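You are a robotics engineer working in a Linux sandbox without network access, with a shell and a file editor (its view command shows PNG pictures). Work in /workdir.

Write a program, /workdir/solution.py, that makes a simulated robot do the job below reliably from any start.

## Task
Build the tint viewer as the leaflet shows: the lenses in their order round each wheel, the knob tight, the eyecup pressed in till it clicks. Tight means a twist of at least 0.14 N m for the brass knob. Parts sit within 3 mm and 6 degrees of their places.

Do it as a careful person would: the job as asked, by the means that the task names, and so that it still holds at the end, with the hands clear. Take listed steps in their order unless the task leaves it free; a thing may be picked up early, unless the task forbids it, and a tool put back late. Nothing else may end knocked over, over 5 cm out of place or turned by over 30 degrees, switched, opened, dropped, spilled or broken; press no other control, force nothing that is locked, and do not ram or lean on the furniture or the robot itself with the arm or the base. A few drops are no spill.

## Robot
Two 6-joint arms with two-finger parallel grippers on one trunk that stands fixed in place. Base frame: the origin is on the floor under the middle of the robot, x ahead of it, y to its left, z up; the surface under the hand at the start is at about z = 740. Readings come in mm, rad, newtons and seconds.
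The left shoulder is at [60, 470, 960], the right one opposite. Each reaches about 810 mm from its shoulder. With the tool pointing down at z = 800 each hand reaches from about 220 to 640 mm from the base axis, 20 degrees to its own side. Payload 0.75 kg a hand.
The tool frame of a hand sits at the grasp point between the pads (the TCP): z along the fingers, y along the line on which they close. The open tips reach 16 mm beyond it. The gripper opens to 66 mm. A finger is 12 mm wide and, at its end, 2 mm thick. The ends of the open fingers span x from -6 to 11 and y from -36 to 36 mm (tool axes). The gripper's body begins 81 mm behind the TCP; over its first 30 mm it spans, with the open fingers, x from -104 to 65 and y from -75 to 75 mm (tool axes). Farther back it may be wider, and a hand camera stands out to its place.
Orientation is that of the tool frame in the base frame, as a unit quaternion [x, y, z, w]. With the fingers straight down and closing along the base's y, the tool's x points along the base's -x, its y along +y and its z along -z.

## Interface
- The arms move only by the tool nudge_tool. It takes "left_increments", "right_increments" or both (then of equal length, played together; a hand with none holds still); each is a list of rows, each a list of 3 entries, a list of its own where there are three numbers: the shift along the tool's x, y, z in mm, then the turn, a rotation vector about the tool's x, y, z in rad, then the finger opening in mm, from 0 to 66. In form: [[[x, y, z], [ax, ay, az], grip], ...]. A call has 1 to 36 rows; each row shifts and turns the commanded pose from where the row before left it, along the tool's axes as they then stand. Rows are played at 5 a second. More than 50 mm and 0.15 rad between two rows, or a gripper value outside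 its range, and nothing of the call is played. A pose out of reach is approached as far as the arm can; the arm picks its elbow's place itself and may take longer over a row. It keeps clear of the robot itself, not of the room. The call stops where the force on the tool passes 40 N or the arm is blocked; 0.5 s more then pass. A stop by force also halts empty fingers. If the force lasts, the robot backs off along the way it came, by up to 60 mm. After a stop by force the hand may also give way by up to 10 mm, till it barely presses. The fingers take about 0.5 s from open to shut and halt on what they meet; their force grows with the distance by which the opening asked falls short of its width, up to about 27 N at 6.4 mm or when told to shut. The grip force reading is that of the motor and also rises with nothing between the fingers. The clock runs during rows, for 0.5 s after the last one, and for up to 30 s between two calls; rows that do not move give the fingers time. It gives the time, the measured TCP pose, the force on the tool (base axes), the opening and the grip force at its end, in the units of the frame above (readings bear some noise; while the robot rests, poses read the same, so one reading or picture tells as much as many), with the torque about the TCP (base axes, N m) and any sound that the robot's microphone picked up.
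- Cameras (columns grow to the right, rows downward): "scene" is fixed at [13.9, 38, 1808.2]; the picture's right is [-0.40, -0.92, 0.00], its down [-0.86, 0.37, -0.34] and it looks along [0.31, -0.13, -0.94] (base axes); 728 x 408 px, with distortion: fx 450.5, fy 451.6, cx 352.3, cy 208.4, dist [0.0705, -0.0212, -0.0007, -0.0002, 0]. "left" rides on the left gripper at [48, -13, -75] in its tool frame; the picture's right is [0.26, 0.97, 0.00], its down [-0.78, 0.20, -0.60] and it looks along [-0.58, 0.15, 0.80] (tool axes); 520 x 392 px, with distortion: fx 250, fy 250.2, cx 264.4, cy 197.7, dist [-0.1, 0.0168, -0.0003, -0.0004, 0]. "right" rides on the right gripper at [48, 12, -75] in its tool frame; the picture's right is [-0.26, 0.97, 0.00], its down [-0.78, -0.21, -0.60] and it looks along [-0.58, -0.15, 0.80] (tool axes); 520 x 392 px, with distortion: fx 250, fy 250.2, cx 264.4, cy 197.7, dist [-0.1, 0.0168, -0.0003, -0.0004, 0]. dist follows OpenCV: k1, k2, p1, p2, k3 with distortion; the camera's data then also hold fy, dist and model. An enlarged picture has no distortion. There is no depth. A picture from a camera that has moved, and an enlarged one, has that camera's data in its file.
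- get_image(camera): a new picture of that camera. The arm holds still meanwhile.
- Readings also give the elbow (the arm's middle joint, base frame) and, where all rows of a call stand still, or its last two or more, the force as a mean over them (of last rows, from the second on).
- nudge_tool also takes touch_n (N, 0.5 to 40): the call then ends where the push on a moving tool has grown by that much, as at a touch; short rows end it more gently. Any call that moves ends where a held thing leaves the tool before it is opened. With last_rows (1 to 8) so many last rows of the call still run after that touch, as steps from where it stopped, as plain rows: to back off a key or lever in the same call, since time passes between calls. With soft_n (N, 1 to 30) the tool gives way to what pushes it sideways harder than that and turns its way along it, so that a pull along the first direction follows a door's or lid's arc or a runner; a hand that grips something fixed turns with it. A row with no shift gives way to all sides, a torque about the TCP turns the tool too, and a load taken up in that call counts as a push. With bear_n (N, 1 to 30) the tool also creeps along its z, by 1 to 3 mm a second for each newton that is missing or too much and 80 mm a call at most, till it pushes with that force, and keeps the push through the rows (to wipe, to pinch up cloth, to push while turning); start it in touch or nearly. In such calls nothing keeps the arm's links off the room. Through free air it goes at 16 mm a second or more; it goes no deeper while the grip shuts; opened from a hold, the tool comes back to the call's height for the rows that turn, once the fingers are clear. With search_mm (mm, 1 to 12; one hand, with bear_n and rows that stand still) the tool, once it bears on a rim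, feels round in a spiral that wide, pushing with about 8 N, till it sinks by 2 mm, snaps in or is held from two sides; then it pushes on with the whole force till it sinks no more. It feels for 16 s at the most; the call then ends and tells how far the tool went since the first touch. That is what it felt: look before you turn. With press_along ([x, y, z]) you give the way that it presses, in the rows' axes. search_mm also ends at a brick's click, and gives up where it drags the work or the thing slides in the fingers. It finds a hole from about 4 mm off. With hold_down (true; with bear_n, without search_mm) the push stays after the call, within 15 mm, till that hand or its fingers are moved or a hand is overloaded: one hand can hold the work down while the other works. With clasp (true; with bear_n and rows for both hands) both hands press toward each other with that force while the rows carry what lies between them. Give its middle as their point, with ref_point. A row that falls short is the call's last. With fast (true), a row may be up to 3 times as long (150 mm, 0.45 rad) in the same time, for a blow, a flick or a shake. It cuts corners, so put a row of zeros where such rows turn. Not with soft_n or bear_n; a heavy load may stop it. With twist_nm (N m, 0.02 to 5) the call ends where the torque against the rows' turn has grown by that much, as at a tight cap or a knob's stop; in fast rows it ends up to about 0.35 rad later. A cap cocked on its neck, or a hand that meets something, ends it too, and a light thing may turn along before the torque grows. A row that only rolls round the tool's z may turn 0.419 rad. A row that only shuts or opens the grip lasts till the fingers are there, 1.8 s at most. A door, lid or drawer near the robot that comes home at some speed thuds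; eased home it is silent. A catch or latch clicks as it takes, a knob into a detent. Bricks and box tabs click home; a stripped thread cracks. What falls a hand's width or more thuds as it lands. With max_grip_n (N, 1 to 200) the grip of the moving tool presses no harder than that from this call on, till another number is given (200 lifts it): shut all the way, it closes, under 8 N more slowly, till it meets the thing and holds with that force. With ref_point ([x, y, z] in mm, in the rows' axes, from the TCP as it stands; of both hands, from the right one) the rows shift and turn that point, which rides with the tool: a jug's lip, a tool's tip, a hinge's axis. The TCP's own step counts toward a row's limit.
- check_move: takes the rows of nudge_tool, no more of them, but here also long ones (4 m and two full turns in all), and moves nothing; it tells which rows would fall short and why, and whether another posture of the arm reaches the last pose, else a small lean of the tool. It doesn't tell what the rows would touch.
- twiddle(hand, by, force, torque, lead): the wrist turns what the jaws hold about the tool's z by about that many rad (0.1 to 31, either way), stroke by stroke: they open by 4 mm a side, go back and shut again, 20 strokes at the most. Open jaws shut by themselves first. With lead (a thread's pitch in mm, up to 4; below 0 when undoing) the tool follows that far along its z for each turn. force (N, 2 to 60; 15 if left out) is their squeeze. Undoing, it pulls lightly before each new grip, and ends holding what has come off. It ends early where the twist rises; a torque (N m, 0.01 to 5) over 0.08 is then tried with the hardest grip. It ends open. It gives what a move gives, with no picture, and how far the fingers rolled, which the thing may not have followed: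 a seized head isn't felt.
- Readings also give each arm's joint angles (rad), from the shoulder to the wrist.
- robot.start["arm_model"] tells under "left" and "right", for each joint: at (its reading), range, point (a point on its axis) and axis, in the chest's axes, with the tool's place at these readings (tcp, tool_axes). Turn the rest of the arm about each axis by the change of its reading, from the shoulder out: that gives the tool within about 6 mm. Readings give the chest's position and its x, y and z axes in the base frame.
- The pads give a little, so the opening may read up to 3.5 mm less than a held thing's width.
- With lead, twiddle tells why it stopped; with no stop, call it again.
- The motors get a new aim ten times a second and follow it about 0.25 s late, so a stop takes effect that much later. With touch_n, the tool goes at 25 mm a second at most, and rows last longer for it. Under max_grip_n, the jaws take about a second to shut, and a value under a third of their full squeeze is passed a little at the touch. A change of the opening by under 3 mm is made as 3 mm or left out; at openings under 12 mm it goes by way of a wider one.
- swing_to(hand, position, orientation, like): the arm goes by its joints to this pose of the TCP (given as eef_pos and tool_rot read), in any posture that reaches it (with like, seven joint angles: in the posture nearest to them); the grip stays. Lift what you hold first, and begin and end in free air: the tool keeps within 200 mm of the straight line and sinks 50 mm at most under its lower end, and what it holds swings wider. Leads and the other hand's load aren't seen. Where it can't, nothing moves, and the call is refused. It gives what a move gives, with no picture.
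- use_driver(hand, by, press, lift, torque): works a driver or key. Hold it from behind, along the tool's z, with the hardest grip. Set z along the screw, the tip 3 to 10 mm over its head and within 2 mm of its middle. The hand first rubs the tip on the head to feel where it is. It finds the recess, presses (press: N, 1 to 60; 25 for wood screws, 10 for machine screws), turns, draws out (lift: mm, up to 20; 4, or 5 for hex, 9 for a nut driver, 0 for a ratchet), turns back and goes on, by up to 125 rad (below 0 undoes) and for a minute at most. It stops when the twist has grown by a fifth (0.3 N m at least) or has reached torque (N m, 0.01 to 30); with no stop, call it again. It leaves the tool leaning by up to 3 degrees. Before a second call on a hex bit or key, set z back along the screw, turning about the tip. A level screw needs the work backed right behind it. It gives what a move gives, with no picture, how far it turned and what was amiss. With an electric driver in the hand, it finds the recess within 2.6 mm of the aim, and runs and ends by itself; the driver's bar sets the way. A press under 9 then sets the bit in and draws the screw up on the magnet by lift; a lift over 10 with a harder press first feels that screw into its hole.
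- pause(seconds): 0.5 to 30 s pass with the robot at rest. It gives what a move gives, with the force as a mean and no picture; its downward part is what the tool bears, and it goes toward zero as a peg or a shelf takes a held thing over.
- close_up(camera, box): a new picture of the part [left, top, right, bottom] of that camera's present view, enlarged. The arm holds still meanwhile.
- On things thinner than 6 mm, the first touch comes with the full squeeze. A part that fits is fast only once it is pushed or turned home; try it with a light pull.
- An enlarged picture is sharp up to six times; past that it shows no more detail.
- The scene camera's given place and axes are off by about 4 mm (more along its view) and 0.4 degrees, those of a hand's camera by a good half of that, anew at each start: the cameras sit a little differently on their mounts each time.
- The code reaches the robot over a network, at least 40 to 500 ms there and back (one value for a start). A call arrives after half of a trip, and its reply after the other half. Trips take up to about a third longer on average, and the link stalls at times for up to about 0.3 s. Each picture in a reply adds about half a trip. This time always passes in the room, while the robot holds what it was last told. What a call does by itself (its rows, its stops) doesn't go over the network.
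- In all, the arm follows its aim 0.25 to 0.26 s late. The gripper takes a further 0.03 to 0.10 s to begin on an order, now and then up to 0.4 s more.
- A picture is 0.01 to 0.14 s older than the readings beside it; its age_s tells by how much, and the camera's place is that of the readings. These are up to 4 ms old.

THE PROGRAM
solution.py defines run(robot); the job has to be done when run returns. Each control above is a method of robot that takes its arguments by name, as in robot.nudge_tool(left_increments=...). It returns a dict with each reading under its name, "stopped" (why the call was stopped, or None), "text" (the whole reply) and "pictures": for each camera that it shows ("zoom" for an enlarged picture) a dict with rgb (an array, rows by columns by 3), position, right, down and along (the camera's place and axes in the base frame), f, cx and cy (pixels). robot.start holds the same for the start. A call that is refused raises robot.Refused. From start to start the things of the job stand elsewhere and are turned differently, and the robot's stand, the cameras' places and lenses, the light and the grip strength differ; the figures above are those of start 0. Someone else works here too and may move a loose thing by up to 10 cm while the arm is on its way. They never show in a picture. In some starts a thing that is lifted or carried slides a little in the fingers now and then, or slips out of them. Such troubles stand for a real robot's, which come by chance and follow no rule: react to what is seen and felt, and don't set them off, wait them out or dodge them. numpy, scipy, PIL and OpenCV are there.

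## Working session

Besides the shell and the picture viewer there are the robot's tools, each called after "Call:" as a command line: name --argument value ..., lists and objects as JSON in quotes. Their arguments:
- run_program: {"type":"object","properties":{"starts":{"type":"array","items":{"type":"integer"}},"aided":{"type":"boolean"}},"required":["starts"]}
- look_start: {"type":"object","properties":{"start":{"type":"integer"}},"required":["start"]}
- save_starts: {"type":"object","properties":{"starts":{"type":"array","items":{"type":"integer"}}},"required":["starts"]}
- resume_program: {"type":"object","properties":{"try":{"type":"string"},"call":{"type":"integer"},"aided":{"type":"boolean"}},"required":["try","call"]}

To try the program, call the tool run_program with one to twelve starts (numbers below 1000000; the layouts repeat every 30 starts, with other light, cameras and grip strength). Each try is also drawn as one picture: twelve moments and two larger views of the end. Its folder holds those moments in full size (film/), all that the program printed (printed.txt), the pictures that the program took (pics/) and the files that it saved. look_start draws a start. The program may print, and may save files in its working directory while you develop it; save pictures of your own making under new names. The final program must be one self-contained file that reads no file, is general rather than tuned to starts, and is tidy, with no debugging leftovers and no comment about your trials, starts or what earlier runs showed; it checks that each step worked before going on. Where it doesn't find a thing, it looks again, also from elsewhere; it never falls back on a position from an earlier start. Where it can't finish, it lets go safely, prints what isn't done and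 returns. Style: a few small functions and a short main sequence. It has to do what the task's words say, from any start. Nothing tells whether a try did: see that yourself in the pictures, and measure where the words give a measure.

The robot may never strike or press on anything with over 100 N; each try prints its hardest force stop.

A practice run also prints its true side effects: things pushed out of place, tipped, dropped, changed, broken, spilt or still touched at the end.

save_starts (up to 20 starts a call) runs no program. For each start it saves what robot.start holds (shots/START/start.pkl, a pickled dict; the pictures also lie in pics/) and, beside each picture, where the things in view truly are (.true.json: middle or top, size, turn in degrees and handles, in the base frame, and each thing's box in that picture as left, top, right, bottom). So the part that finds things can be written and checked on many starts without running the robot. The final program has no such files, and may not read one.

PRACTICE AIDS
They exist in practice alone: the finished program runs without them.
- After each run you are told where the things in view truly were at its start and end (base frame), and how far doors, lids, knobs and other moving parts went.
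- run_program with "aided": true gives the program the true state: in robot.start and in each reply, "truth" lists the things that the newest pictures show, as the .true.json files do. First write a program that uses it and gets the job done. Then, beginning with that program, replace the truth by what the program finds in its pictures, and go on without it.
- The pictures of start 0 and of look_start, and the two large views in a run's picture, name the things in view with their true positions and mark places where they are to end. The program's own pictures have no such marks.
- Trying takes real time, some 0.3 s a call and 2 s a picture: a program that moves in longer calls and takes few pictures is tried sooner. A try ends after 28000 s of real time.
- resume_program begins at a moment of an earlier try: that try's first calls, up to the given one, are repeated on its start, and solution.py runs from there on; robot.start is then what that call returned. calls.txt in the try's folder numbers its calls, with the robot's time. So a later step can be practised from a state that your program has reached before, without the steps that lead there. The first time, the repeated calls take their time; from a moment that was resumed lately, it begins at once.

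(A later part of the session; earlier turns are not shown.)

```bash
cd /workdir && cat src/f_bench.py
```

```text
# ---------------------------------------------------------------- what is where

STOCK = {WHEEL: 2, BRIDGE: 1, EYECUP: 1, LENS: 12, KNOB: 1, SPACER: 3}
STANDS = {BRIDGE: 10, SPACER: 6}       # these parts lie on stands of this height in the trays
BERTHS = ((66, 35), (66, -35))         # where there is room for a wheel in the left tray and in the right one
COLOURS = {"green": (97, 183, 98), "brown": (153, 105, 76), "grey": (185, 177, 165), "red": (245, 86, 81),
           "orange": (240, 159, 91), "yellow": (250, 245, 125), "pink": (253, 200, 222), "purple": (152, 99, 188),
           "black": (86, 80, 72), "blue": (82, 115, 205), "teal": (73, 200, 180), "cream": (238, 236, 220)}
PAINTS = {WHEEL: (95, 92, 91), BRIDGE: (80, 133, 208), EYECUP: (72, 68, 66), KNOB: (185, 138, 37),
          SPACER: (245, 245, 242)}
CRUISE = 878.0                         # the height at which the fingers' ends pass over everything
OVERVIEW = [(-20, 0, 0), (0, -100, 0.5), (-60, 80, -0.6), (-60, -190, 0), (60, 0, 1), (60, -190, -0.6)]
COMPASS = polar(1, np.arange(120) * np.pi / 60)


class Part:
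    """A thing that lies loose, or rides on a parent: another part or an arm."""

    def __init__(self, shape, T, colour=None, viewer=None, fallen=False):
        self.shape, self.local, self.parent = shape, T, None
        self.colour, self.viewer, self.fallen, self.name = colour, viewer, fallen, None

    def pose(self):
        return self.local if self.parent is None else self.parent.pose() @ self.local

    def middle(self):
        return moved(self.pose(), self.shape.middle)

    def put(self, T, parent=None):
        self.parent, self.local = parent, T if parent is None else inv(parent.pose()) @ T


def extent(shape, T):
    """How far a part's footprint reaches in each direction of the compass."""
    return (moved(T, shape.skin)[:, :2] @ COMPASS).max(0)


def apart(a, b):
    """The gap between two footprints."""
    return (-a - np.roll(b, len(b) // 2)).max(-1)


def overlap(a, b):
    """Whether the footprints of two (shape, pose) pairs overlap."""
    return apart(extent(*a), extent(*b)) < 0


def raised(T, height):
    return frame((0, 0, height)) @ T


def within_reach(arm, T):
    """T, drawn in toward the arm as far as its reach demands."""
    while arm.stretch(T) > 596:
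        T = upright(*polar(-2, arm.bearing(moved(T, WRIST))), 0) @ T
    return T


def cruising(arm, T):
    """The pose above T at which the tool may travel."""
    return within_reach(arm, raised(T, max(0, CRUISE - moved(T, TIP)[2])))


def turn_toward(arm, T):
    """The turn from the arm's direction after which its camera faces the upper side of a slanting part."""
    back = -T[:2, 2] if T[2, 2] > -0.01 else T[:2, 2]
    return np.clip(wrapped(np.arctan2(back[1], back[0]) - arm.bearing(T[:3, 3])), -1.9, 1.9) * (norm(back) > 0.3)


def park(arm):
    if norm(difference(arm.pose(), parking(arm))[:3]) > 40:
        arm.go(cruising(arm, arm.pose()), parking(arm))


class Bench:
    """The arms and all that is known about the things before them."""

    def __init__(self, arms):
        self.arms, self.parts, self.stands, self.trays = arms, [], [], []
        self.calibration = self.base = self.top = None        # `top`: the base, or the last wheel on it
        self.lost, self.blocked = [], []                      # where parts went missing; tool poses that did not work
        self.shaken = False                                   # whether a mishap may have moved the assembly
        self.dropped = False                                  # whether anything has fallen out of a hand

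    def set_up(self):
        """Calibrates the arms, and finds the base, the wheels and the trays."""
        self.calibration, base, wheels = calibrate(self.arms)
        self.base = self.top = Part(BASE, base)
        self.parts = [self.base] + [Part(WHEEL, T) for T in wheels]
        self.trays = [self.find_tray(upright(*T[:2, 3] - berth, TABLE)) for T, berth in zip(wheels, BERTHS)]
        if any(T is None for T in self.trays):
            raise Mishap("a tray is nowhere to be seen")

    def front(self):
        """Where the table's top safely begins, a little before the trays."""
        return min(T[0, 3] for T in self.trays) - 200

    def things(self, *but):
        return [(p.shape, p.pose()) for p in self.parts if p not in but]

    def family(self, part):
        """A part and all that rides on it."""
        return [part] + [kin for p in self.parts if p.parent is part for kin in self.family(p)]

    def whole(self, part, shapes=tuple(STOCK)):
        """One shape for a part and those things of these shapes that ride on it."""
        kin = [p for p in self.family(part) if p is part or p.shape in shapes]
        return joined([(p.shape, inv(part.pose()) @ p.pose()) for p in kin])

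    def loose(self, shape):
        return [p for p in self.parts if p.shape is shape and not isinstance(p.parent, Part)]

    def top_lenses(self):
        return [p for p in self.parts if p.shape is LENS and p.parent is self.top]

    def held(self, arm):
        return next((p for p in self.parts if p.parent is arm), None)

    def other(self, arm):
        return self.arms[1 - self.arms.index(arm)]

    def nearest(self, point):
        return min(self.arms, key=lambda arm: norm(point[:2] - arm.shoulder[:2]))

    def forget(self, part):
        self.parts.remove(part)
        self.lost.append(part.middle())

    def obstacles(self, part, T):
        """Points on all that stands near a pose and might be in the way of fingers that hold the part there."""
        own = part.shape.skin[part.shape.skin[:, 2] > 40]
        things = self.things(part) + self.stands + [(RIM, tray) for tray in self.trays]
        points = np.vstack([moved(T, own)] + [moved(pose, shape.skin) for shape, pose in things])
        high = points[:, 2] > moved(T, part.shape.skin)[:, 2].min() - 6
        return points[high & (norm(points[:, :2] - T[:2, 3], axis=1) < 220)]

    def lowest(self, arm, part, T):
        """The lowest pose over T at which a held part and the hand stay well clear of everything."""
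        points, own = self.obstacles(part, T @ part.local), moved(T @ part.local, part.shape.skin)
        under = points[norm(points[:, :2] - own[:, :2].mean(0), axis=1) < part.shape.radius + 12, 2]
        T = raised(T, under.max(initial=FLOOR) + 14 - own[:, 2].min())
        while clearance(T, part.shape.width + 10, points) < 8:
            T = raised(T, 8)
        return T

    def low_way(self, arm, part, T):
        """Poses by which a held part gets to T no higher than need be, so that it would not fall far."""
        n = int(max(norm(difference(T, arm.pose())[:2]) / 60, 1)) + 1
        path = arm.pose(np.linspace(arm.q, arm.need(T), 3 * n + 1))
        heights = [self.lowest(arm, part, raised(P, TABLE - P[2, 3]))[2, 3] for P in path]
        way = [raised(P, max(heights[max(k - 3, 0):k + 4]) - P[2, 3]) for k, P in enumerate(path) if k % 3 == 0]
        return [within_reach(arm, P) for P in way]

    def travel(self, arm, T):
        """Takes one hand over everything to a pose, with the other one out of its way."""
        park(self.other(arm))
        start, part, way = arm.pose(), self.held(arm), []
        if norm(difference(T, start)[:2]) > 20:
            way = self.low_way(arm, part, T) if part else [cruising(arm, start), cruising(arm, T)]
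            way = way[int(way[0][2, 3] < start[2, 3] + 8):len(way) - int(way[-1][2, 3] < T[2, 3] + 8)]
        arm.go(*way, T, pace=30 if part else 40, learn=0.3)

    def watch(self, arm, point, distance, turn=0.0, lean=0.15):
        """Points an empty hand's camera at a point, past the wheels, turned about so far from the arm's direction."""
        def hindrance(T):
            unfit = any(arm.joints(P, 0.12) is None for P in (T, cruising(arm, T))) or clearance(T, 66.0, points) < 9
            screens = sum(self.screened(point, (T @ arm.camera)[:3, 3], margin) for margin in (0, 12))
            return unfit * arm.stretch(T), screens, tilt(T @ DOWN) > 0.57

        points = np.vstack([moved(T, shape.skin) for shape, T in self.things()])
        poses = [reachable(arm, functools.partial(arm.vantage, point, distance, arm.bearing(point) + turn + more), lean)
                 for more in (0, 0.7, -0.7, 1.4, -1.4, -turn)]
        arm.opening = 66.0
        self.travel(arm, within_reach(arm, min(poses, key=hindrance)))

    def screened(self, point, eye, margin):
        """Whether the wheels on the base hide a point that lies lower than they do."""
        point, eye = moved(inv(self.top.pose()), [point, eye])
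        return self.top is not self.base and point[2] < 0 and STACK.hides(point[None], eye, margin)[0]

    def find_tray(self, guess):
        """The pose of the tray that lies about there; None if it does not show."""
        arm = self.nearest(guess[:3, 3])
        for facing in (0, 0.7, -0.7):
            self.watch(arm, guess[:3, 3], 400, facing - arm.bearing(guess[:3, 3]), -0.1)
            T, quality = arm.look().locate(TRAY, guess, 110, spins(np.arange(-0.32, 0.33, 0.04)), others=self.things())
            if quality > 0.45:
                return upright(*T[:2, 3], TABLE, heading(T))
        return None

    def follow_trays(self):
        """Looks whether a tray has been moved: then its stands have gone with it, and its parts may have slid."""
        for k, old in enumerate(self.trays):
            T, tray = self.find_tray(old), (TRAY, old)
            if T is not None and norm(difference(T, old) * (1, 1, 0, 0, 0, 150)) > 20:
                self.stands = [(shape, T @ inv(old) @ pose if overlap(tray, (shape, pose)) else pose)
                               for shape, pose in self.stands]
                fitted = self.family(self.base)
                self.parts = [p for p in self.parts if p in fitted or not overlap(tray, (p.shape, p.pose()))]
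                self.trays[k], self.lost = T, []

    def sight(self, arm, part):
        """Measures a part that is about where it should be, and tells whether it is."""
        if part is self.top:
            return self.sight_work(arm)
        view = arm.look(part.middle(), part.shape.radius + 13)
        turns = UNTURNED if part.shape.repeat == ROUND else WAVERING
        T, quality = view.measure(part.shape, part.pose(), 12, turns, self.things(*self.family(part)))
        if quality > 0.45:
            part.put(T, part.parent)
        return quality > 0.45

    def move_work(self, T):
        """Notes where the assembly's top part stands; the base goes with it, but does not turn with a wheel."""
        self.base.put(frame(T[:3, 3] - self.top.pose()[:3, 3]) @ self.base.pose())
        self.top.put(upright(*T[:3, 3], heading(T)), self.top.parent)

    def locate_top(self, view):
        """The pose of the assembly's top part with all that rides on it; None if it is not about where it was."""
        shape, others = self.whole(self.top), self.things(*self.family(self.top))
        turns = spins(np.arange(-8, 9) * 0.06) if self.shaken else WAVERING
        T, quality = view.locate(shape, self.top.pose(), 12, turns, UPRIGHT, others)
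        if self.top_lenses() and quality < 0.62:       # if it has been moved, one lens may pass for its neighbour
            elsewhere, rival = view.spot(shape, T, 110, self.things(*self.family(self.base)))
            if rival > quality + 0.05 and norm(elsewhere[:3, 3] - T[:3, 3]) > 20:
                return None
        return T if quality > 0.45 - 0.015 * len(self.top_lenses()) else None       # the lenses have some play

    def sight_work(self, arm):
        """Measures where the assembly is by its top part, then how the base is turned under it."""
        base, top = self.base, self.top
        view = arm.look(top.middle(), 125)
        T = self.locate_top(view)
        if T is None:
            return False
        self.move_work(T)
        if top is not base:
            others = self.things(base, *(p for p in self.family(base) if p.shape is BRIDGE))
            turns = spins(np.arange(-0.2, 0.21, 0.025))
            under, quality = view.locate(self.whole(base, [BRIDGE]), base.pose(), 1, turns, PINNED, others)
            if quality > 0.45:
                base.put(upright(*base.pose()[:3, 3], heading(under)))
                self.move_work(T)
        self.shaken = False
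        return True

    def find_work(self, arm):
        """Finds the assembly with an empty hand, also if someone has moved it."""
        point = self.top.pose()[:3, 3]
        for shift in [None, *AROUND]:
            if shift is not None:
                self.watch(arm, point + (*shift, 0), 400, lean=0.0)
                T, quality = arm.look().spot(self.whole(self.base), self.base.pose(), 130)
                if quality < 0.4:
                    continue
                self.base.put(upright(*T[:2, 3], PLATE, heading(T)))
            self.watch(arm, self.top.pose()[:3, 3], 270, lean=0.0)
            if self.sight_work(arm):
                return
        raise Unfinished("the base is nowhere to be seen")

    def missing(self):
        return [shape for shape, count in STOCK.items() if sum(p.shape is shape for p in self.parts) < count]

    def colours(self, shape):
        """The colours that a missing part of this shape may have."""
        known = [p.name for p in self.parts]
        return [PAINTS[shape]] if shape in PAINTS else [rgb for name, rgb in COLOURS.items() if name not in known]

    def is_new(self, shape, T):
        return all(norm(moved(T, shape.middle) - p.middle()) > 12 for p in self.parts if p.shape is shape)

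    def has_room(self, shape, T):
        """Whether a part can lie in this pose: neither in the table nor in a part that is known."""
        skin = moved(T, shape.skin)
        inside = np.any([other.holds(moved(inv(pose), skin)) for other, pose in self.things()], 0)
        return self.is_new(shape, T) and inside.mean() < 0.1 and skin[:, 2].min() > TABLE - 8

    def confirm(self, arm, shape, T):
        """Tells whether a part shows in the same pose from another side too."""
        point = moved(T, shape.middle)
        for turn in (0.8, -0.8):
            self.watch(arm, point, 240, turn_toward(arm, T) + turn)
            view = arm.look(point, shape.radius + 14)
            view.favour(self.colours(shape), point)
            again, quality = view.measure(shape, T, 9, others=self.things())
            if quality > 0.5:
                return norm(moved(again, shape.middle) - point) < 7
        return False

    def inspect(self, shape, guess, fallen=True, least=0.55):
        """Takes a close, slanting look at what may be a part; notes it if it fits well enough, and tells so."""
        point = moved(guess, shape.middle)
        arm = self.nearest(point)
        self.watch(arm, point, 240, turn_toward(arm, guess))
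        view = arm.look(point, shape.radius + (22 if fallen else 14))
        view.favour(self.colours(shape), point)
        T, quality = view.measure(shape, guess, 14, shape.yaws(), self.things())
        if fallen and quality < 0.85:
            tumbled = view.tumble(shape, guess, self.things())
            T, quality = tumbled if tumbled[1] > quality + 0.03 else (T, quality)
        sure = quality > (0.88 if fallen else 0.8)
        if quality < least or not self.has_room(shape, T) or not (sure or self.confirm(arm, shape, T)):
            return False
        self.parts.append(Part(shape, T, view.colour(shape, T), arm, fallen))
        if shape in STANDS and not fallen:
            self.stands.append((shape, raised(T, -STANDS[shape])))
        return True

    def guesses(self, view, point, fallen):
        """The (shape, pose) pairs of what may be missing parts in a picture of this point, likeliest first."""
        view.ignore(self.things() + [(TRAY, T) for T in self.trays])
        view.confine(self.front(), self.front() + 390, TABLE)
        guesses, floor = [], upright(*point[:2], FLOOR)
        for shape in self.missing():
            view.favour(self.colours(shape), point)
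            if fallen:
                peaks = [peak for T, radius in ((floor, 135), (raised(self.top.pose(), 10), 70))
                         for peak in view.search(shape, T, radius, shape.tumbles(), (), 2 + shape.radius / 20, True)]
            else:
                peaks = view.search(shape, raised(floor, STANDS.get(shape, 0)), 220, shape.yaws(), spacing=4)
            guesses += [(score, shape, T) for score, T in peaks if score > (0.25 if fallen else 0.4)]
        return [guess[1:] for guess in sorted(guesses, key=lambda guess: -guess[0])]

    def scan(self, point, turn, fallen, least):
        """Searches one picture for the parts that are missing, and inspects the likeliest places."""
        arm, seen, misses = self.nearest(point), [], 0
        self.watch(arm, point, 370, turn, 0.0)
        view = arm.look(point, 110) if fallen else arm.look()
        for shape, T in self.guesses(view, point, fallen):
            middle = moved(T, shape.middle)
            if misses == 3 or shape not in self.missing():
                continue
            fresh = all(norm(middle - place) > reach or kind not in (shape, None) for kind, place, reach in seen)
            if fresh and self.is_new(shape, T) and not self.screened(middle, view.eye, -8):
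                found = self.inspect(shape, T if fallen else view.fit(shape, T)[0], fallen, least)
                seen.append((None if found else shape, middle, shape.radius + 8))
                misses += not found

    def viewpoints(self):
        """Where and how to look: wide over the trays, or closely where a part was lost; then closely everywhere."""
        middle = np.mean([T[1, 3] for T in self.trays])
        near = [np.r_[lost[:2], FLOOR] for lost in self.lost] + [self.top.middle()]
        grid = [np.r_[self.front() + x, middle + y, FLOOR] for x in (90, 270) for y in range(-380, 381, 190)]
        if self.lost:
            grid.sort(key=lambda point: norm(point - self.lost[0]))
            yield from ((point, turn, True, 0.55) for turn in (0, 0.9, -0.9) for point in near)
        else:
            for (x, y, turn), (T, side) in itertools.product(OVERVIEW, zip(self.trays, (1, -1))):
                yield T[:3, 3] + (x, y * side, FLOOR - TABLE), turn * side, False, 0.7
        yield from ((point, turn, True, least) for turn, least in ((0.4, 0.55), (-0.6, 0.48)) for point in near + grid)

    def covered(self, part):
        """Whether a fallen part lies on this one."""
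        above = [p for p in self.parts if p.fallen and p.parent is None and p.middle()[2] > part.middle()[2] + 3]
        return any(overlap((p.shape, p.pose()), (part.shape, part.pose())) for p in above)

    def review_lenses(self):
        """Checks that no lens has been moved and so been counted twice."""
        for lens in sorted(self.loose(LENS), key=lambda lens: lens.middle()[1]):
            arm = self.nearest(lens.middle())
            self.watch(arm, lens.middle(), 240)
            if not self.sight(arm, lens) and not self.covered(lens):
                self.forget(lens)

    def survey(self):
        """Looks from one place after the other until all parts are known."""
        if self.lost and self.missing():
            self.follow_trays()
        for viewpoint in self.viewpoints():
            with contextlib.suppress(OutOfReach):
                if self.missing():
                    self.scan(*viewpoint)
        if self.missing():
            raise Unfinished("a part is nowhere to be seen")
        self.lost = []
        if any(lens.name is None for lens in self.loose(LENS)):
            self.review_lenses()
            if self.missing():
                raise Mishap("a lens has been moved")
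            self.name_lenses()

    def name_lenses(self):
        """Gives each lens the name of its colour, allowing for the two cameras' casts."""
        lenses, names = [p for p in self.parts if p.shape is LENS], np.array(list(COLOURS))
        miss = np.array([p.colour for p in lenses])[:, None] - np.log(np.array(list(COLOURS.values())) + 8)
        named = np.array([names == p.name for p in lenses])
        for _ in range(3):
            rows, columns = linear_sum_assignment((miss ** 2).sum(2) - 99 * named)
            for same in ([p.viewer is arm for p in lenses] for arm in self.arms):
                miss[same] -= np.median(miss[rows, columns][same], 0) if sum(same) > 2 else 0
        for lens, name in zip(lenses, names[columns]):
            lens.name = name

    def find(self, shape, seat, name=None):
        """A loose part of this kind: the one in a hand, else one that has fallen, else the nearest to its seat."""
        if shape in self.missing():
            self.inspect(shape, seat)
        self.survey()
        parts = [p for p in self.loose(shape) if p.name == name]
        return min(parts, key=lambda p: (p.parent is None, not p.fallen, norm(p.middle() - seat[:3, 3])))
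```

```bash
cd /workdir && sed -n 1,135p src/c_view.py && grep -n "LENS" src/b_shapes.py && sed -n 35,75p src/b_shapes.py && cat dev/load.py && ls dev
```

```text
# ---------------------------------------------------------------- pictures

FREE = np.array([30, 30, 30, 0.3, 0.3, 0.3])        # how far a fit may stray from its guess: shifts, then turns
LEVEL = np.array([30, 30, 1.5, 0.006, 0.006, 0.3])
UPRIGHT = np.array([30, 30, 5, 0.006, 0.006, 0.3])
STEADY = np.array([30, 30, 30, 1e-4, 1e-4, 0.3])
PINNED = np.array([0.5, 0.5, 3, 0.006, 0.006, 0.3])
UNTURNED, WAVERING = spins([0]), spins([-0.06, 0, 0.06])
NARROW, WIDE = (6, 4, 3, 2, 2), (12, 9, 6, 4, 3, 2, 2)        # how many pixels a fit reaches for edges, round by round


def camera_pose(picture):
    T = frame(picture["position"])
    T[:3, :3] = Rotation.from_matrix(np.c_[picture["right"], picture["down"], picture["along"]]).as_matrix()
    return T


def sample(image, pixels):
    """The image at sub-pixel places; zero outside it."""
    flat = pixels.reshape(-1, 2).astype(np.float32)
    padded = np.vstack([flat, np.zeros((512 - len(flat) % 512, 2), np.float32)]).reshape(-1, 512, 2)
    values = cv2.remap(image, padded, None, cv2.INTER_LINEAR).reshape(len(padded) * 512, -1)
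    return values[:len(flat)].reshape(*pixels.shape[:-1], values.shape[1])


def balance(normals):
    """Weights that make all directions of edges count alike, so that one straight line cannot pass for a part."""
    weights = (normals @ inv(normals.T @ normals / len(normals) + 0.03 * np.eye(2)) * normals).sum(1) + 1e-9
    return weights / weights.mean()


def best(fits, guess):
    """The best of some (pose, quality) pairs."""
    return max(fits, key=lambda fit: fit[1], default=(guess, 0.0))


class View:
    """An undistorted picture, the true pose of its camera, and a mask of what the fingers leave clear."""

    def __init__(self, picture, pose, blockers=()):
        self.picture, self.rgb, self.pose, self.eye = picture, picture["rgb"], pose, pose[:3, 3]
        self.focus, self.centre = picture["f"], np.array([picture["cx"], picture["cy"]])
        self.image = cv2.GaussianBlur(16 * np.sqrt(self.rgb.astype(np.float32) + 4), (0, 0), 0.7)
        self.clear = np.pad(np.ones(np.subtract(self.rgb.shape[:2], 6), np.float32), 3)
        self.tinted, self.dice = np.ones_like(self.clear), np.random.default_rng(0)
        for corners in blockers:
            cv2.fillConvexPoly(self.clear, cv2.convexHull(self.pixels(corners).clip(-9999, 9999).astype(np.int32)), 0)

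    def pixels(self, points):
        local = (points - self.eye) @ self.pose[:3, :3]
        return local[..., :2] / np.maximum(local[..., 2:], 1) * self.focus + self.centre

    def scale(self, point):
        """Pixels per mm at a point."""
        return self.focus / max((point - self.eye) @ self.pose[:3, 2], 50)

    def credit(self, T):
        """Less than 1 for a part that is seen nearly edge-on, where any straight lines may pass for it."""
        ray = T[:3, 3] - self.eye
        return min(1.0, 0.65 + 1.2 * abs(ray @ T[:3, 2]) / norm(ray))

    def shows(self, points):
        return sample(self.clear, self.pixels(points))[..., 0] > 0.9

    def edges(self, shape, T, others=()):
        """Points and tangents of the edges that neither the part itself nor other (shape, pose) pairs hide."""
        eye = moved(inv(T), self.eye)
        edges = shape.edges(eye)
        points, tangents = np.hsplit(placed(T, edges[~shape.hides(edges[:, :3], eye)]), 2)
        keep = np.ones(len(points), bool)
        for other, pose in others:
            keep &= ~other.hides(moved(inv(pose), points), moved(inv(pose), self.eye), 1.0)
        return points[keep], tangents[keep]

    def ignore(self, things):
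        """Masks the edges of these (shape, pose) pairs, so that a search finds only new things."""
        for shape, T in things:
            points, _ = self.edges(shape, T, [other for other in things if other[1] is not T])
            for u, v in self.pixels(points).clip(-99, 9999).round().astype(int).tolist():
                cv2.circle(self.clear, (u, v), 3, 0, -1)

    def confine(self, near, far, height):
        """Masks all that lies, at this height, outside a range of the base's x."""
        flat = (np.dstack(np.indices(self.clear.shape)[::-1]) - self.centre) / self.focus
        rays = flat @ self.pose[:3, :2].T + self.pose[:3, 2]
        x = self.eye[0] + rays[..., 0] * (height - self.eye[2]) / np.minimum(rays[..., 2], -1e-6)
        self.clear *= (near < x) & (x < far)

    def favour(self, colours, point):
        """From now on only edges count that lie close by one of these colours, in light or shade."""
        image, like = np.log(cv2.GaussianBlur(self.rgb, (0, 0), 1) + 8.0), False
        hues = image - image.mean(2, keepdims=True)
        for colour in np.log(np.add(colours, 8.0)):
            hue, shade = colour - colour.mean(), image.mean(2) - colour.mean()
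            depth = np.clip(hues @ hue / (hue @ hue + 1e-6), 0.8, 1.8)[..., None]
            like |= (norm(hues - depth * hue, axis=2) < 0.17 + 0.08 * norm(hue)) & (-0.9 < shade) & (shade < 0.45)
        self.tinted = cv2.dilate(like.astype(np.float32), np.ones((int(4 * self.scale(point)) * 2 + 3,) * 2))

    def colour(self, shape, T):
        """The logarithm of the red, green and blue on a part's top."""
        points = moved(T, shape.face)
        shown = self.pixels(points[self.shows(points)])
        return np.log(np.median(sample(self.rgb, shown), 0) + 8.0) if len(shown) else np.zeros(3)

    def normals(self, points, tangents):
        pixels = self.pixels(points)
        along = self.pixels(points + 0.1 * tangents) - pixels
        return pixels, along[..., ::-1] * (-1, 1) / (norm(along, axis=-1, keepdims=True) + 1e-9)

    def offsets(self, pixels, normals, reach):
        """How far along its normal each pixel is from a strong edge nearby, and whether there is one."""
        steps = np.arange(-reach - 1, reach + 1.01, 0.5)
        across = pixels[:, None] + normals[:, None] * steps[:, None]
        profile = sum(sample(self.image, across + s * normals[:, None, ::-1] * (-1, 1)) for s in (-1.5, 0, 1.5)) / 3
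        slope = norm(profile[:, 2:] - profile[:, :-2], axis=2)
        before, here, after, steps = slope[:, :-2], slope[:, 1:-1], slope[:, 2:], steps[2:-2]
        merit = np.sqrt(here) * np.exp(-0.5 * (steps / reach) ** 2) * ((here >= before) & (here >= after))
        best = (np.arange(len(pixels)), merit.argmax(1))
        a, b, c = before[best], here[best], after[best]
        fine = np.clip(0.5 * (a - c) / np.minimum(a - 2 * b + c, -1e-6), -1, 1)
        return steps[best[1]] + 0.5 * fine, (merit[best] > 0) & (b > 2.0)

    def fit(self, shape, guess, slack=LEVEL, others=(), reach=NARROW):
        """The pose that lays the part's edges on the picture's, and the share of its visible edges that agree."""
        T, agreed, enough = guess, 0.0, min(0.4 * len(self.edges(shape, guess)[0]), 120)
        for r in reach:
            points, tangents = self.edges(shape, T, others)
            shown = self.shows(points)
            if shown.sum() < 20:
                return guess, 0.0
            points, tangents = points[shown], tangents[shown]
            enough = max(enough, 0.9 * len(points))        # a fit must not gain by hiding behind other things
            pixels, normals = self.normals(points, tangents)
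122:LENS = Shape([arc(0, 0, 13.5, 19.9), arc(0, 0, 14, 15.4), arc(0, 0, 12.1, 14.1), arc(0, 0, 5.9, 19.9)],
def placed(T, edges):
    return np.c_[moved(T, edges[:, :3]), edges[:, 3:] @ T[:3, :3].T]


ROUND = 24                             # a round part counts as looking the same so often in a full turn


class Shape:
    """A part as edges and upright drums (x, y, r, z0, z1, holes). Brows show only from behind, soles from below."""

    def __init__(self, edges, drums=(), brows=(), soles=(), width=0, hold=0, repeat=ROUND, face=(0, 0), slant=np.pi):
        self.fixed, self.brows, self.soles = (np.vstack([np.zeros((0, 6)), *e]) for e in (edges, brows, soles))
        self.drums = drums
        self.width, self.hold = width, hold       # where it is gripped: how wide it is there, and how high that is
        self.repeat = repeat                      # how often it looks the same in a full turn
        self.slant = slant                        # how far from upright it is looked for after a fall
        self.face = arc(0, 0, *face)[:, :3]       # a ring (height, radius) on its top that shows its colour
        self.middle = np.array([0, 0, face[0] / 2])
        mantles = [arc(x, y, z, r)[::2] for x, y, r, z0, z1, _ in drums
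                   for z in np.linspace(z0, z1, 2 + int(z1 - z0) // 8)]
        self.skin = np.vstack([self.fixed, self.soles, *mantles])[:, :3]
        self.radius = norm(self.skin[:, :2], axis=1).max()

    def yaws(self):
        """The turns about the upright, as rotation vectors, after which it looks different."""
        return spins(np.arange(0, 2 * np.pi / self.repeat, 0.13) if self.repeat < ROUND else [0])

    def tumbles(self):
        """The turns from upright, as rotation vectors, in which it may lie after a fall."""
        step = np.pi / 8 if self.repeat == ROUND else 0.2
        slants = Rotation.from_rotvec([(*polar(slant, side), 0) for slant in np.arange(0, self.slant + 0.01, step)
                                       for side in np.arange(0, 2 * np.pi, step / (np.sin(slant) + 0.01))])
        return np.vstack([(slants * Rotation.from_rotvec(yaw)).as_rotvec() for yaw in self.yaws()])

    def edges(self, eye):
        parts = [self.fixed, self.brows[np.cross(eye - self.brows[:, :3], self.brows[:, 3:])[:, 2] < 0]]
        parts += [self.soles] if eye[2] < 0 else []
        for x, y, r, z0, z1, _ in self.drums:
            away = eye[:2] - (x, y)
            if norm(away) > 1.3 * r and z1 - z0 > 6:
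                for s in (-1, 1):
import pickle,numpy as np,sys,cv2,glob
sys.path.insert(0,'/workdir/dev')
exec(''.join(open(f).read() for f in sorted(glob.glob('/workdir/src/*.py'))))
np.set_printoptions(suppress=True,precision=2,linewidth=200)
def rundir(run): return sorted(glob.glob(f'/workdir/runs/*{run}') or glob.glob(f'/workdir/runs/*{run}*'))[-1]
def log(run): return pickle.load(open(rundir(run)+'/log.pkl','rb'))
def views(run): return [e for e in log(run) if e['kind']=='view']
def view(e): return View(dict(e['pic'],rgb=cv2.imdecode(e['pic']['jpg'],1)) if 'jpg' in e['pic'] else e['pic'],e['pose'],e['blockers'])
class Fake:
    def __init__(s,start): s.start=start
def state(run,n=None):
    d=rundir(run);f=sorted(glob.glob(d+'/ck_*.pkl'),key=lambda f:int(f.split('ck_')[1][:-4]))[0] if n is None else f'{d}/ck_{n}.pkl'
    class U(pickle.Unpickler):
        def persistent_load(s,i): return None if i=='SPY' else globals()[i[1:]]
    st=U(open(f,'rb')).load()
    for p in st[0].parts: p.fallen=getattr(p,'fallen',False)
    if not hasattr(st[0],'blocked'): st[0].blocked=[];st[0].lost=[]
    return st
def before(run,n):
    return state(run,max(k for k in (int(f.split('ck_')[1][:-4]) for f in glob.glob(rundir(run)+'/ck_*.pkl')) if k<=n))[0]
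def aimed(v,b,z):
    a=min(b.arms,key=lambda a:norm(a.shoulder-v.eye));d=v.pose[:3,:3]@moved(inv(a.camera),TIP);return v.eye+d*(z-v.eye[2])/d[2]
base.py
build.py
calib1.py
calib2.py
colours.py
colours2.py
ed.py
embed.py
embeds.py
faults.py
finger.py
finger2.py
fuzz_watch.py
hook.py
joint.py
kin.py
leaf.py
lint.py
load.py
meas.py
multi.py
plays.py
plot.py
raw.py
rawview.py
regress.py
rings.py
sheet.py
show.py
stats.py
turn.py
workq.py
```

```bash
cd /workdir && cat src/i_main.py
```

```text
# ---------------------------------------------------------------- the job

# The leaflet's order, anticlockwise from above, beginning at the post.
LOWER = ("green", "brown", "grey", "red", "orange", "yellow")
UPPER = ("pink", "purple", "black", "blue", "teal", "cream")


def persist(bench, what, step, *arguments):
    """Does a step, and tries it again after a mishap."""
    trouble = None
    for _ in range(10):
        try:
            if trouble is not None:
                recover(bench)
            return step(bench, *arguments)
        except Mishap as mishap:
            trouble = mishap
            print(f"{what}: {mishap}")
    raise Unfinished(f"{what}: {trouble}")


def draw_base_near(bench):
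    """Draws the base to where both arms reach all of it."""
    for _ in range(2):
        if norm(work_place(bench)) > 20:
            slide(bench, bench.top, upright(*work_place(bench), 0) @ bench.top.pose())
            bench.find_work(bench.nearest(bench.base.middle()))


def prepare_base(bench):
    """Brings the bare base within reach, and calibrates both arms on it where it then stands."""
    bench.find_work(bench.nearest(bench.base.middle()))
    draw_base_near(bench)
    mark = len(bench.calibration.marks)
    bench.calibration.marks.append(upright(*bench.base.pose()[:2, 3], PLATE, heading(bench.base.pose())))
    for arm in bench.arms:
        bench.travel(arm, cruising(arm, arm.pose()))
        mark = circle_mark(arm, bench.calibration, BASE, mark, [(250, 0.6, 0), (250, -0.6, 0.2)])
    bench.base.put(bench.calibration.marks[mark])


def fit(bench, shape, seat, name=None):
    return deliver(bench, bench.find(shape, seat.pose(), name), seat)


def align(bench, handle, tolerance=0.03):
    """Turns the top wheel by this part of it until its first lens is in line with the post."""
    wheel = bench.top
    for _ in range(4):
        bench.find_work(bench.nearest(wheel.middle()))
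        if wheel is bench.base or abs(heading(wheel.local)) < tolerance:
            return
        slide(bench, handle, wheel.pose() @ upright(0, 0, 0, -heading(wheel.local)))
    raise Mishap("the wheel does not stay in line")


def square_up(bench):
    """Keeps the assembly within reach, and its top wheel in line."""
    bench.follow_trays()
    draw_base_near(bench)
    align(bench, bench.top)


def mend(bench, lenses):
    """Looks at these lenses in their wheel, and fits again those that have been knocked loose."""
    for lens in lenses:
        arm, seat = bench.nearest(lens.middle()), Seat(bench.top, lens.local, 6)
        bench.find_work(arm)
        lens.put(lens.pose())
        if not bench.sight(arm, lens):
            bench.forget(lens)
        persist(bench, lens.name + " lens", fit, LENS, seat, lens.name)


def cover(bench, shape, seat):
    """Fits a part over the lenses; if it has fallen on them, it comes off first so that they can be seen to."""
    part = bench.find(shape, seat.pose())
    if part.parent is None and adopt(bench, part, seat):
        return part
    if part.parent is None and bench.top_lenses():
        if any(overlap((shape, part.pose()), (LENS, lens.pose())) for lens in bench.top_lenses()):
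            set_right(bench, part)
        if bench.dropped:
            mend(bench, bench.top_lenses())
            align(bench, bench.top)
    return fit(bench, shape, seat)


def last_check(bench):
    """Sees to the lenses beside the bridge, and to the top wheel, which can now be turned only by a lens."""
    if bench.dropped:
        mend(bench, [lens for lens in bench.top_lenses() if lens.name != UPPER[0]])
    align(bench, next(lens for lens in bench.top_lenses() if lens.name == UPPER[3]), 0.04)


def on_axle(bench, height, x=0.0):
    return Seat(bench.base, upright(x, 0, height), STUD - height)


def add_spacer(bench, height):
    persist(bench, "spacer", fit, SPACER, on_axle(bench, height))
    persist(bench, "squaring up", square_up)


def add_wheel(bench, height, colours):
    wheel = bench.top = persist(bench, "wheel", cover, WHEEL, on_axle(bench, height))
    for colour, place in zip(colours, SEATS):
        persist(bench, colour + " lens", fit, LENS, Seat(wheel, upright(*place, 0), 6), colour)


def add_eyecup(bench, seat):
    """Fits the eyecup and presses it in; without a click it has to stand a pull, or is fitted anew."""
    cup = next((p for p in bench.family(bench.base) if p.shape is EYECUP), None) or fit(bench, EYECUP, seat)
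    if not (any(arm.clicked for arm in bench.arms) or press_home(bench, cup) or is_fast(bench, cup)):
        raise Mishap("it does not click")


def build(bench):
    persist(bench, "calibration", Bench.set_up)
    persist(bench, "parts", Bench.survey)
    persist(bench, "base", prepare_base)
    add_spacer(bench, 1)
    add_wheel(bench, 9, LOWER)
    add_spacer(bench, 27)
    add_wheel(bench, 35, UPPER)
    add_spacer(bench, 53)
    bridge = persist(bench, "bridge", cover, BRIDGE, on_axle(bench, 61, 54))
    knob = persist(bench, "knob", fit, KNOB, Seat(bridge, upright(-54, 0, 13.5), 6))
    twist = persist(bench, "tightening the knob", screw_home, knob, Seat(bridge, upright(-54, 0, 6)))
    print(f"The knob is tight at {twist:.2f} N m.")
    for arm in bench.arms:
        arm.clicked = False
    persist(bench, "eyecup", add_eyecup, Seat(bridge, upright(0, 0, 2), 5))
    persist(bench, "last check", last_check)


def clear_hands(bench):
    """Sets down what a hand still holds, and takes both hands away."""
    for arm in bench.arms:
        try:
            if bench.held(arm):
                put_aside(bench, arm, bench.held(arm))
        except Mishap as mishap:
            print(f"setting a part down: {mishap}")
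        try:
            arm.grip(min(arm.gap + 10, 66))
            arm.glide(cruising(arm, arm.pose()), 30)
            arm.go(parking(arm))
        except Mishap as mishap:
            print(f"clearing the hands: {mishap}")


def run(robot):
    bench = Bench([Arm(robot, side) for side in ("left", "right")])
    try:
        build(bench)
        print("The eyecup has clicked, and the tint viewer is built.")
    except (Unfinished, robot.Refused) as trouble:
        print(f"The tint viewer is not finished, from this step on: {trouble}")
    clear_hands(bench)
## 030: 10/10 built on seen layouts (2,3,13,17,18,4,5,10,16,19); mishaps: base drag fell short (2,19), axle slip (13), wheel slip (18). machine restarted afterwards
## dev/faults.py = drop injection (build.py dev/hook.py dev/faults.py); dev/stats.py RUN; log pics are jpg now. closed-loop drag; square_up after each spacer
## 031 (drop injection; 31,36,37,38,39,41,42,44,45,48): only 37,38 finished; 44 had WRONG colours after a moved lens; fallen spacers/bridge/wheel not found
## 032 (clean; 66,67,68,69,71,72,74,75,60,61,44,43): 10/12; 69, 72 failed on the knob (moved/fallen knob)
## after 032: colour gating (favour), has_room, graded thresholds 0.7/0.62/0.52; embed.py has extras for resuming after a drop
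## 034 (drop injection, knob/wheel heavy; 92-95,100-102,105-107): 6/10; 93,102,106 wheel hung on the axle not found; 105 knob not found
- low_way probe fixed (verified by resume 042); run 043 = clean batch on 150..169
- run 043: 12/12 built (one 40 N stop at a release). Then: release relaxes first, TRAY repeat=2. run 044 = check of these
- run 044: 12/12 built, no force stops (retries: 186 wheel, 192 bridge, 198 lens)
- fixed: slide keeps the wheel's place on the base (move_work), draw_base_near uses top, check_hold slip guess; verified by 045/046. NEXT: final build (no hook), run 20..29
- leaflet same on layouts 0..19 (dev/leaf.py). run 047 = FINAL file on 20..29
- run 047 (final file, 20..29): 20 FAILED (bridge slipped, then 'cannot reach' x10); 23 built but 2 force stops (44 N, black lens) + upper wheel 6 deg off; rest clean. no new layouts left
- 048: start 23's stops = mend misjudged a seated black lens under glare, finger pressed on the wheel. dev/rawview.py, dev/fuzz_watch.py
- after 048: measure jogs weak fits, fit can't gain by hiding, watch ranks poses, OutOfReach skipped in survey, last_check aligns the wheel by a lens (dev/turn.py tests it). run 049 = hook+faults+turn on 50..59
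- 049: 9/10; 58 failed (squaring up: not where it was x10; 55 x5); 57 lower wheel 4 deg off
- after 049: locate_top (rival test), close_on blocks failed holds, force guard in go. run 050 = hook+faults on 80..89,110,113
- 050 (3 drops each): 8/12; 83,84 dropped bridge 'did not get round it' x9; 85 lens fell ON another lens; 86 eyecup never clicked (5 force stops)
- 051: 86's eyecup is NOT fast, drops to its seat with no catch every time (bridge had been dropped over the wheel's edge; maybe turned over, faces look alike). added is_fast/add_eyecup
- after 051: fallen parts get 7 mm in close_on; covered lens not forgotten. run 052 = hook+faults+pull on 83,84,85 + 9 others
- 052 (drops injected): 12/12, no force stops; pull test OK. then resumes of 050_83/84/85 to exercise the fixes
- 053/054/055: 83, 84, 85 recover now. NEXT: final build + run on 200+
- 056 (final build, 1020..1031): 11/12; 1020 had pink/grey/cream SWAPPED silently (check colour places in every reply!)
```

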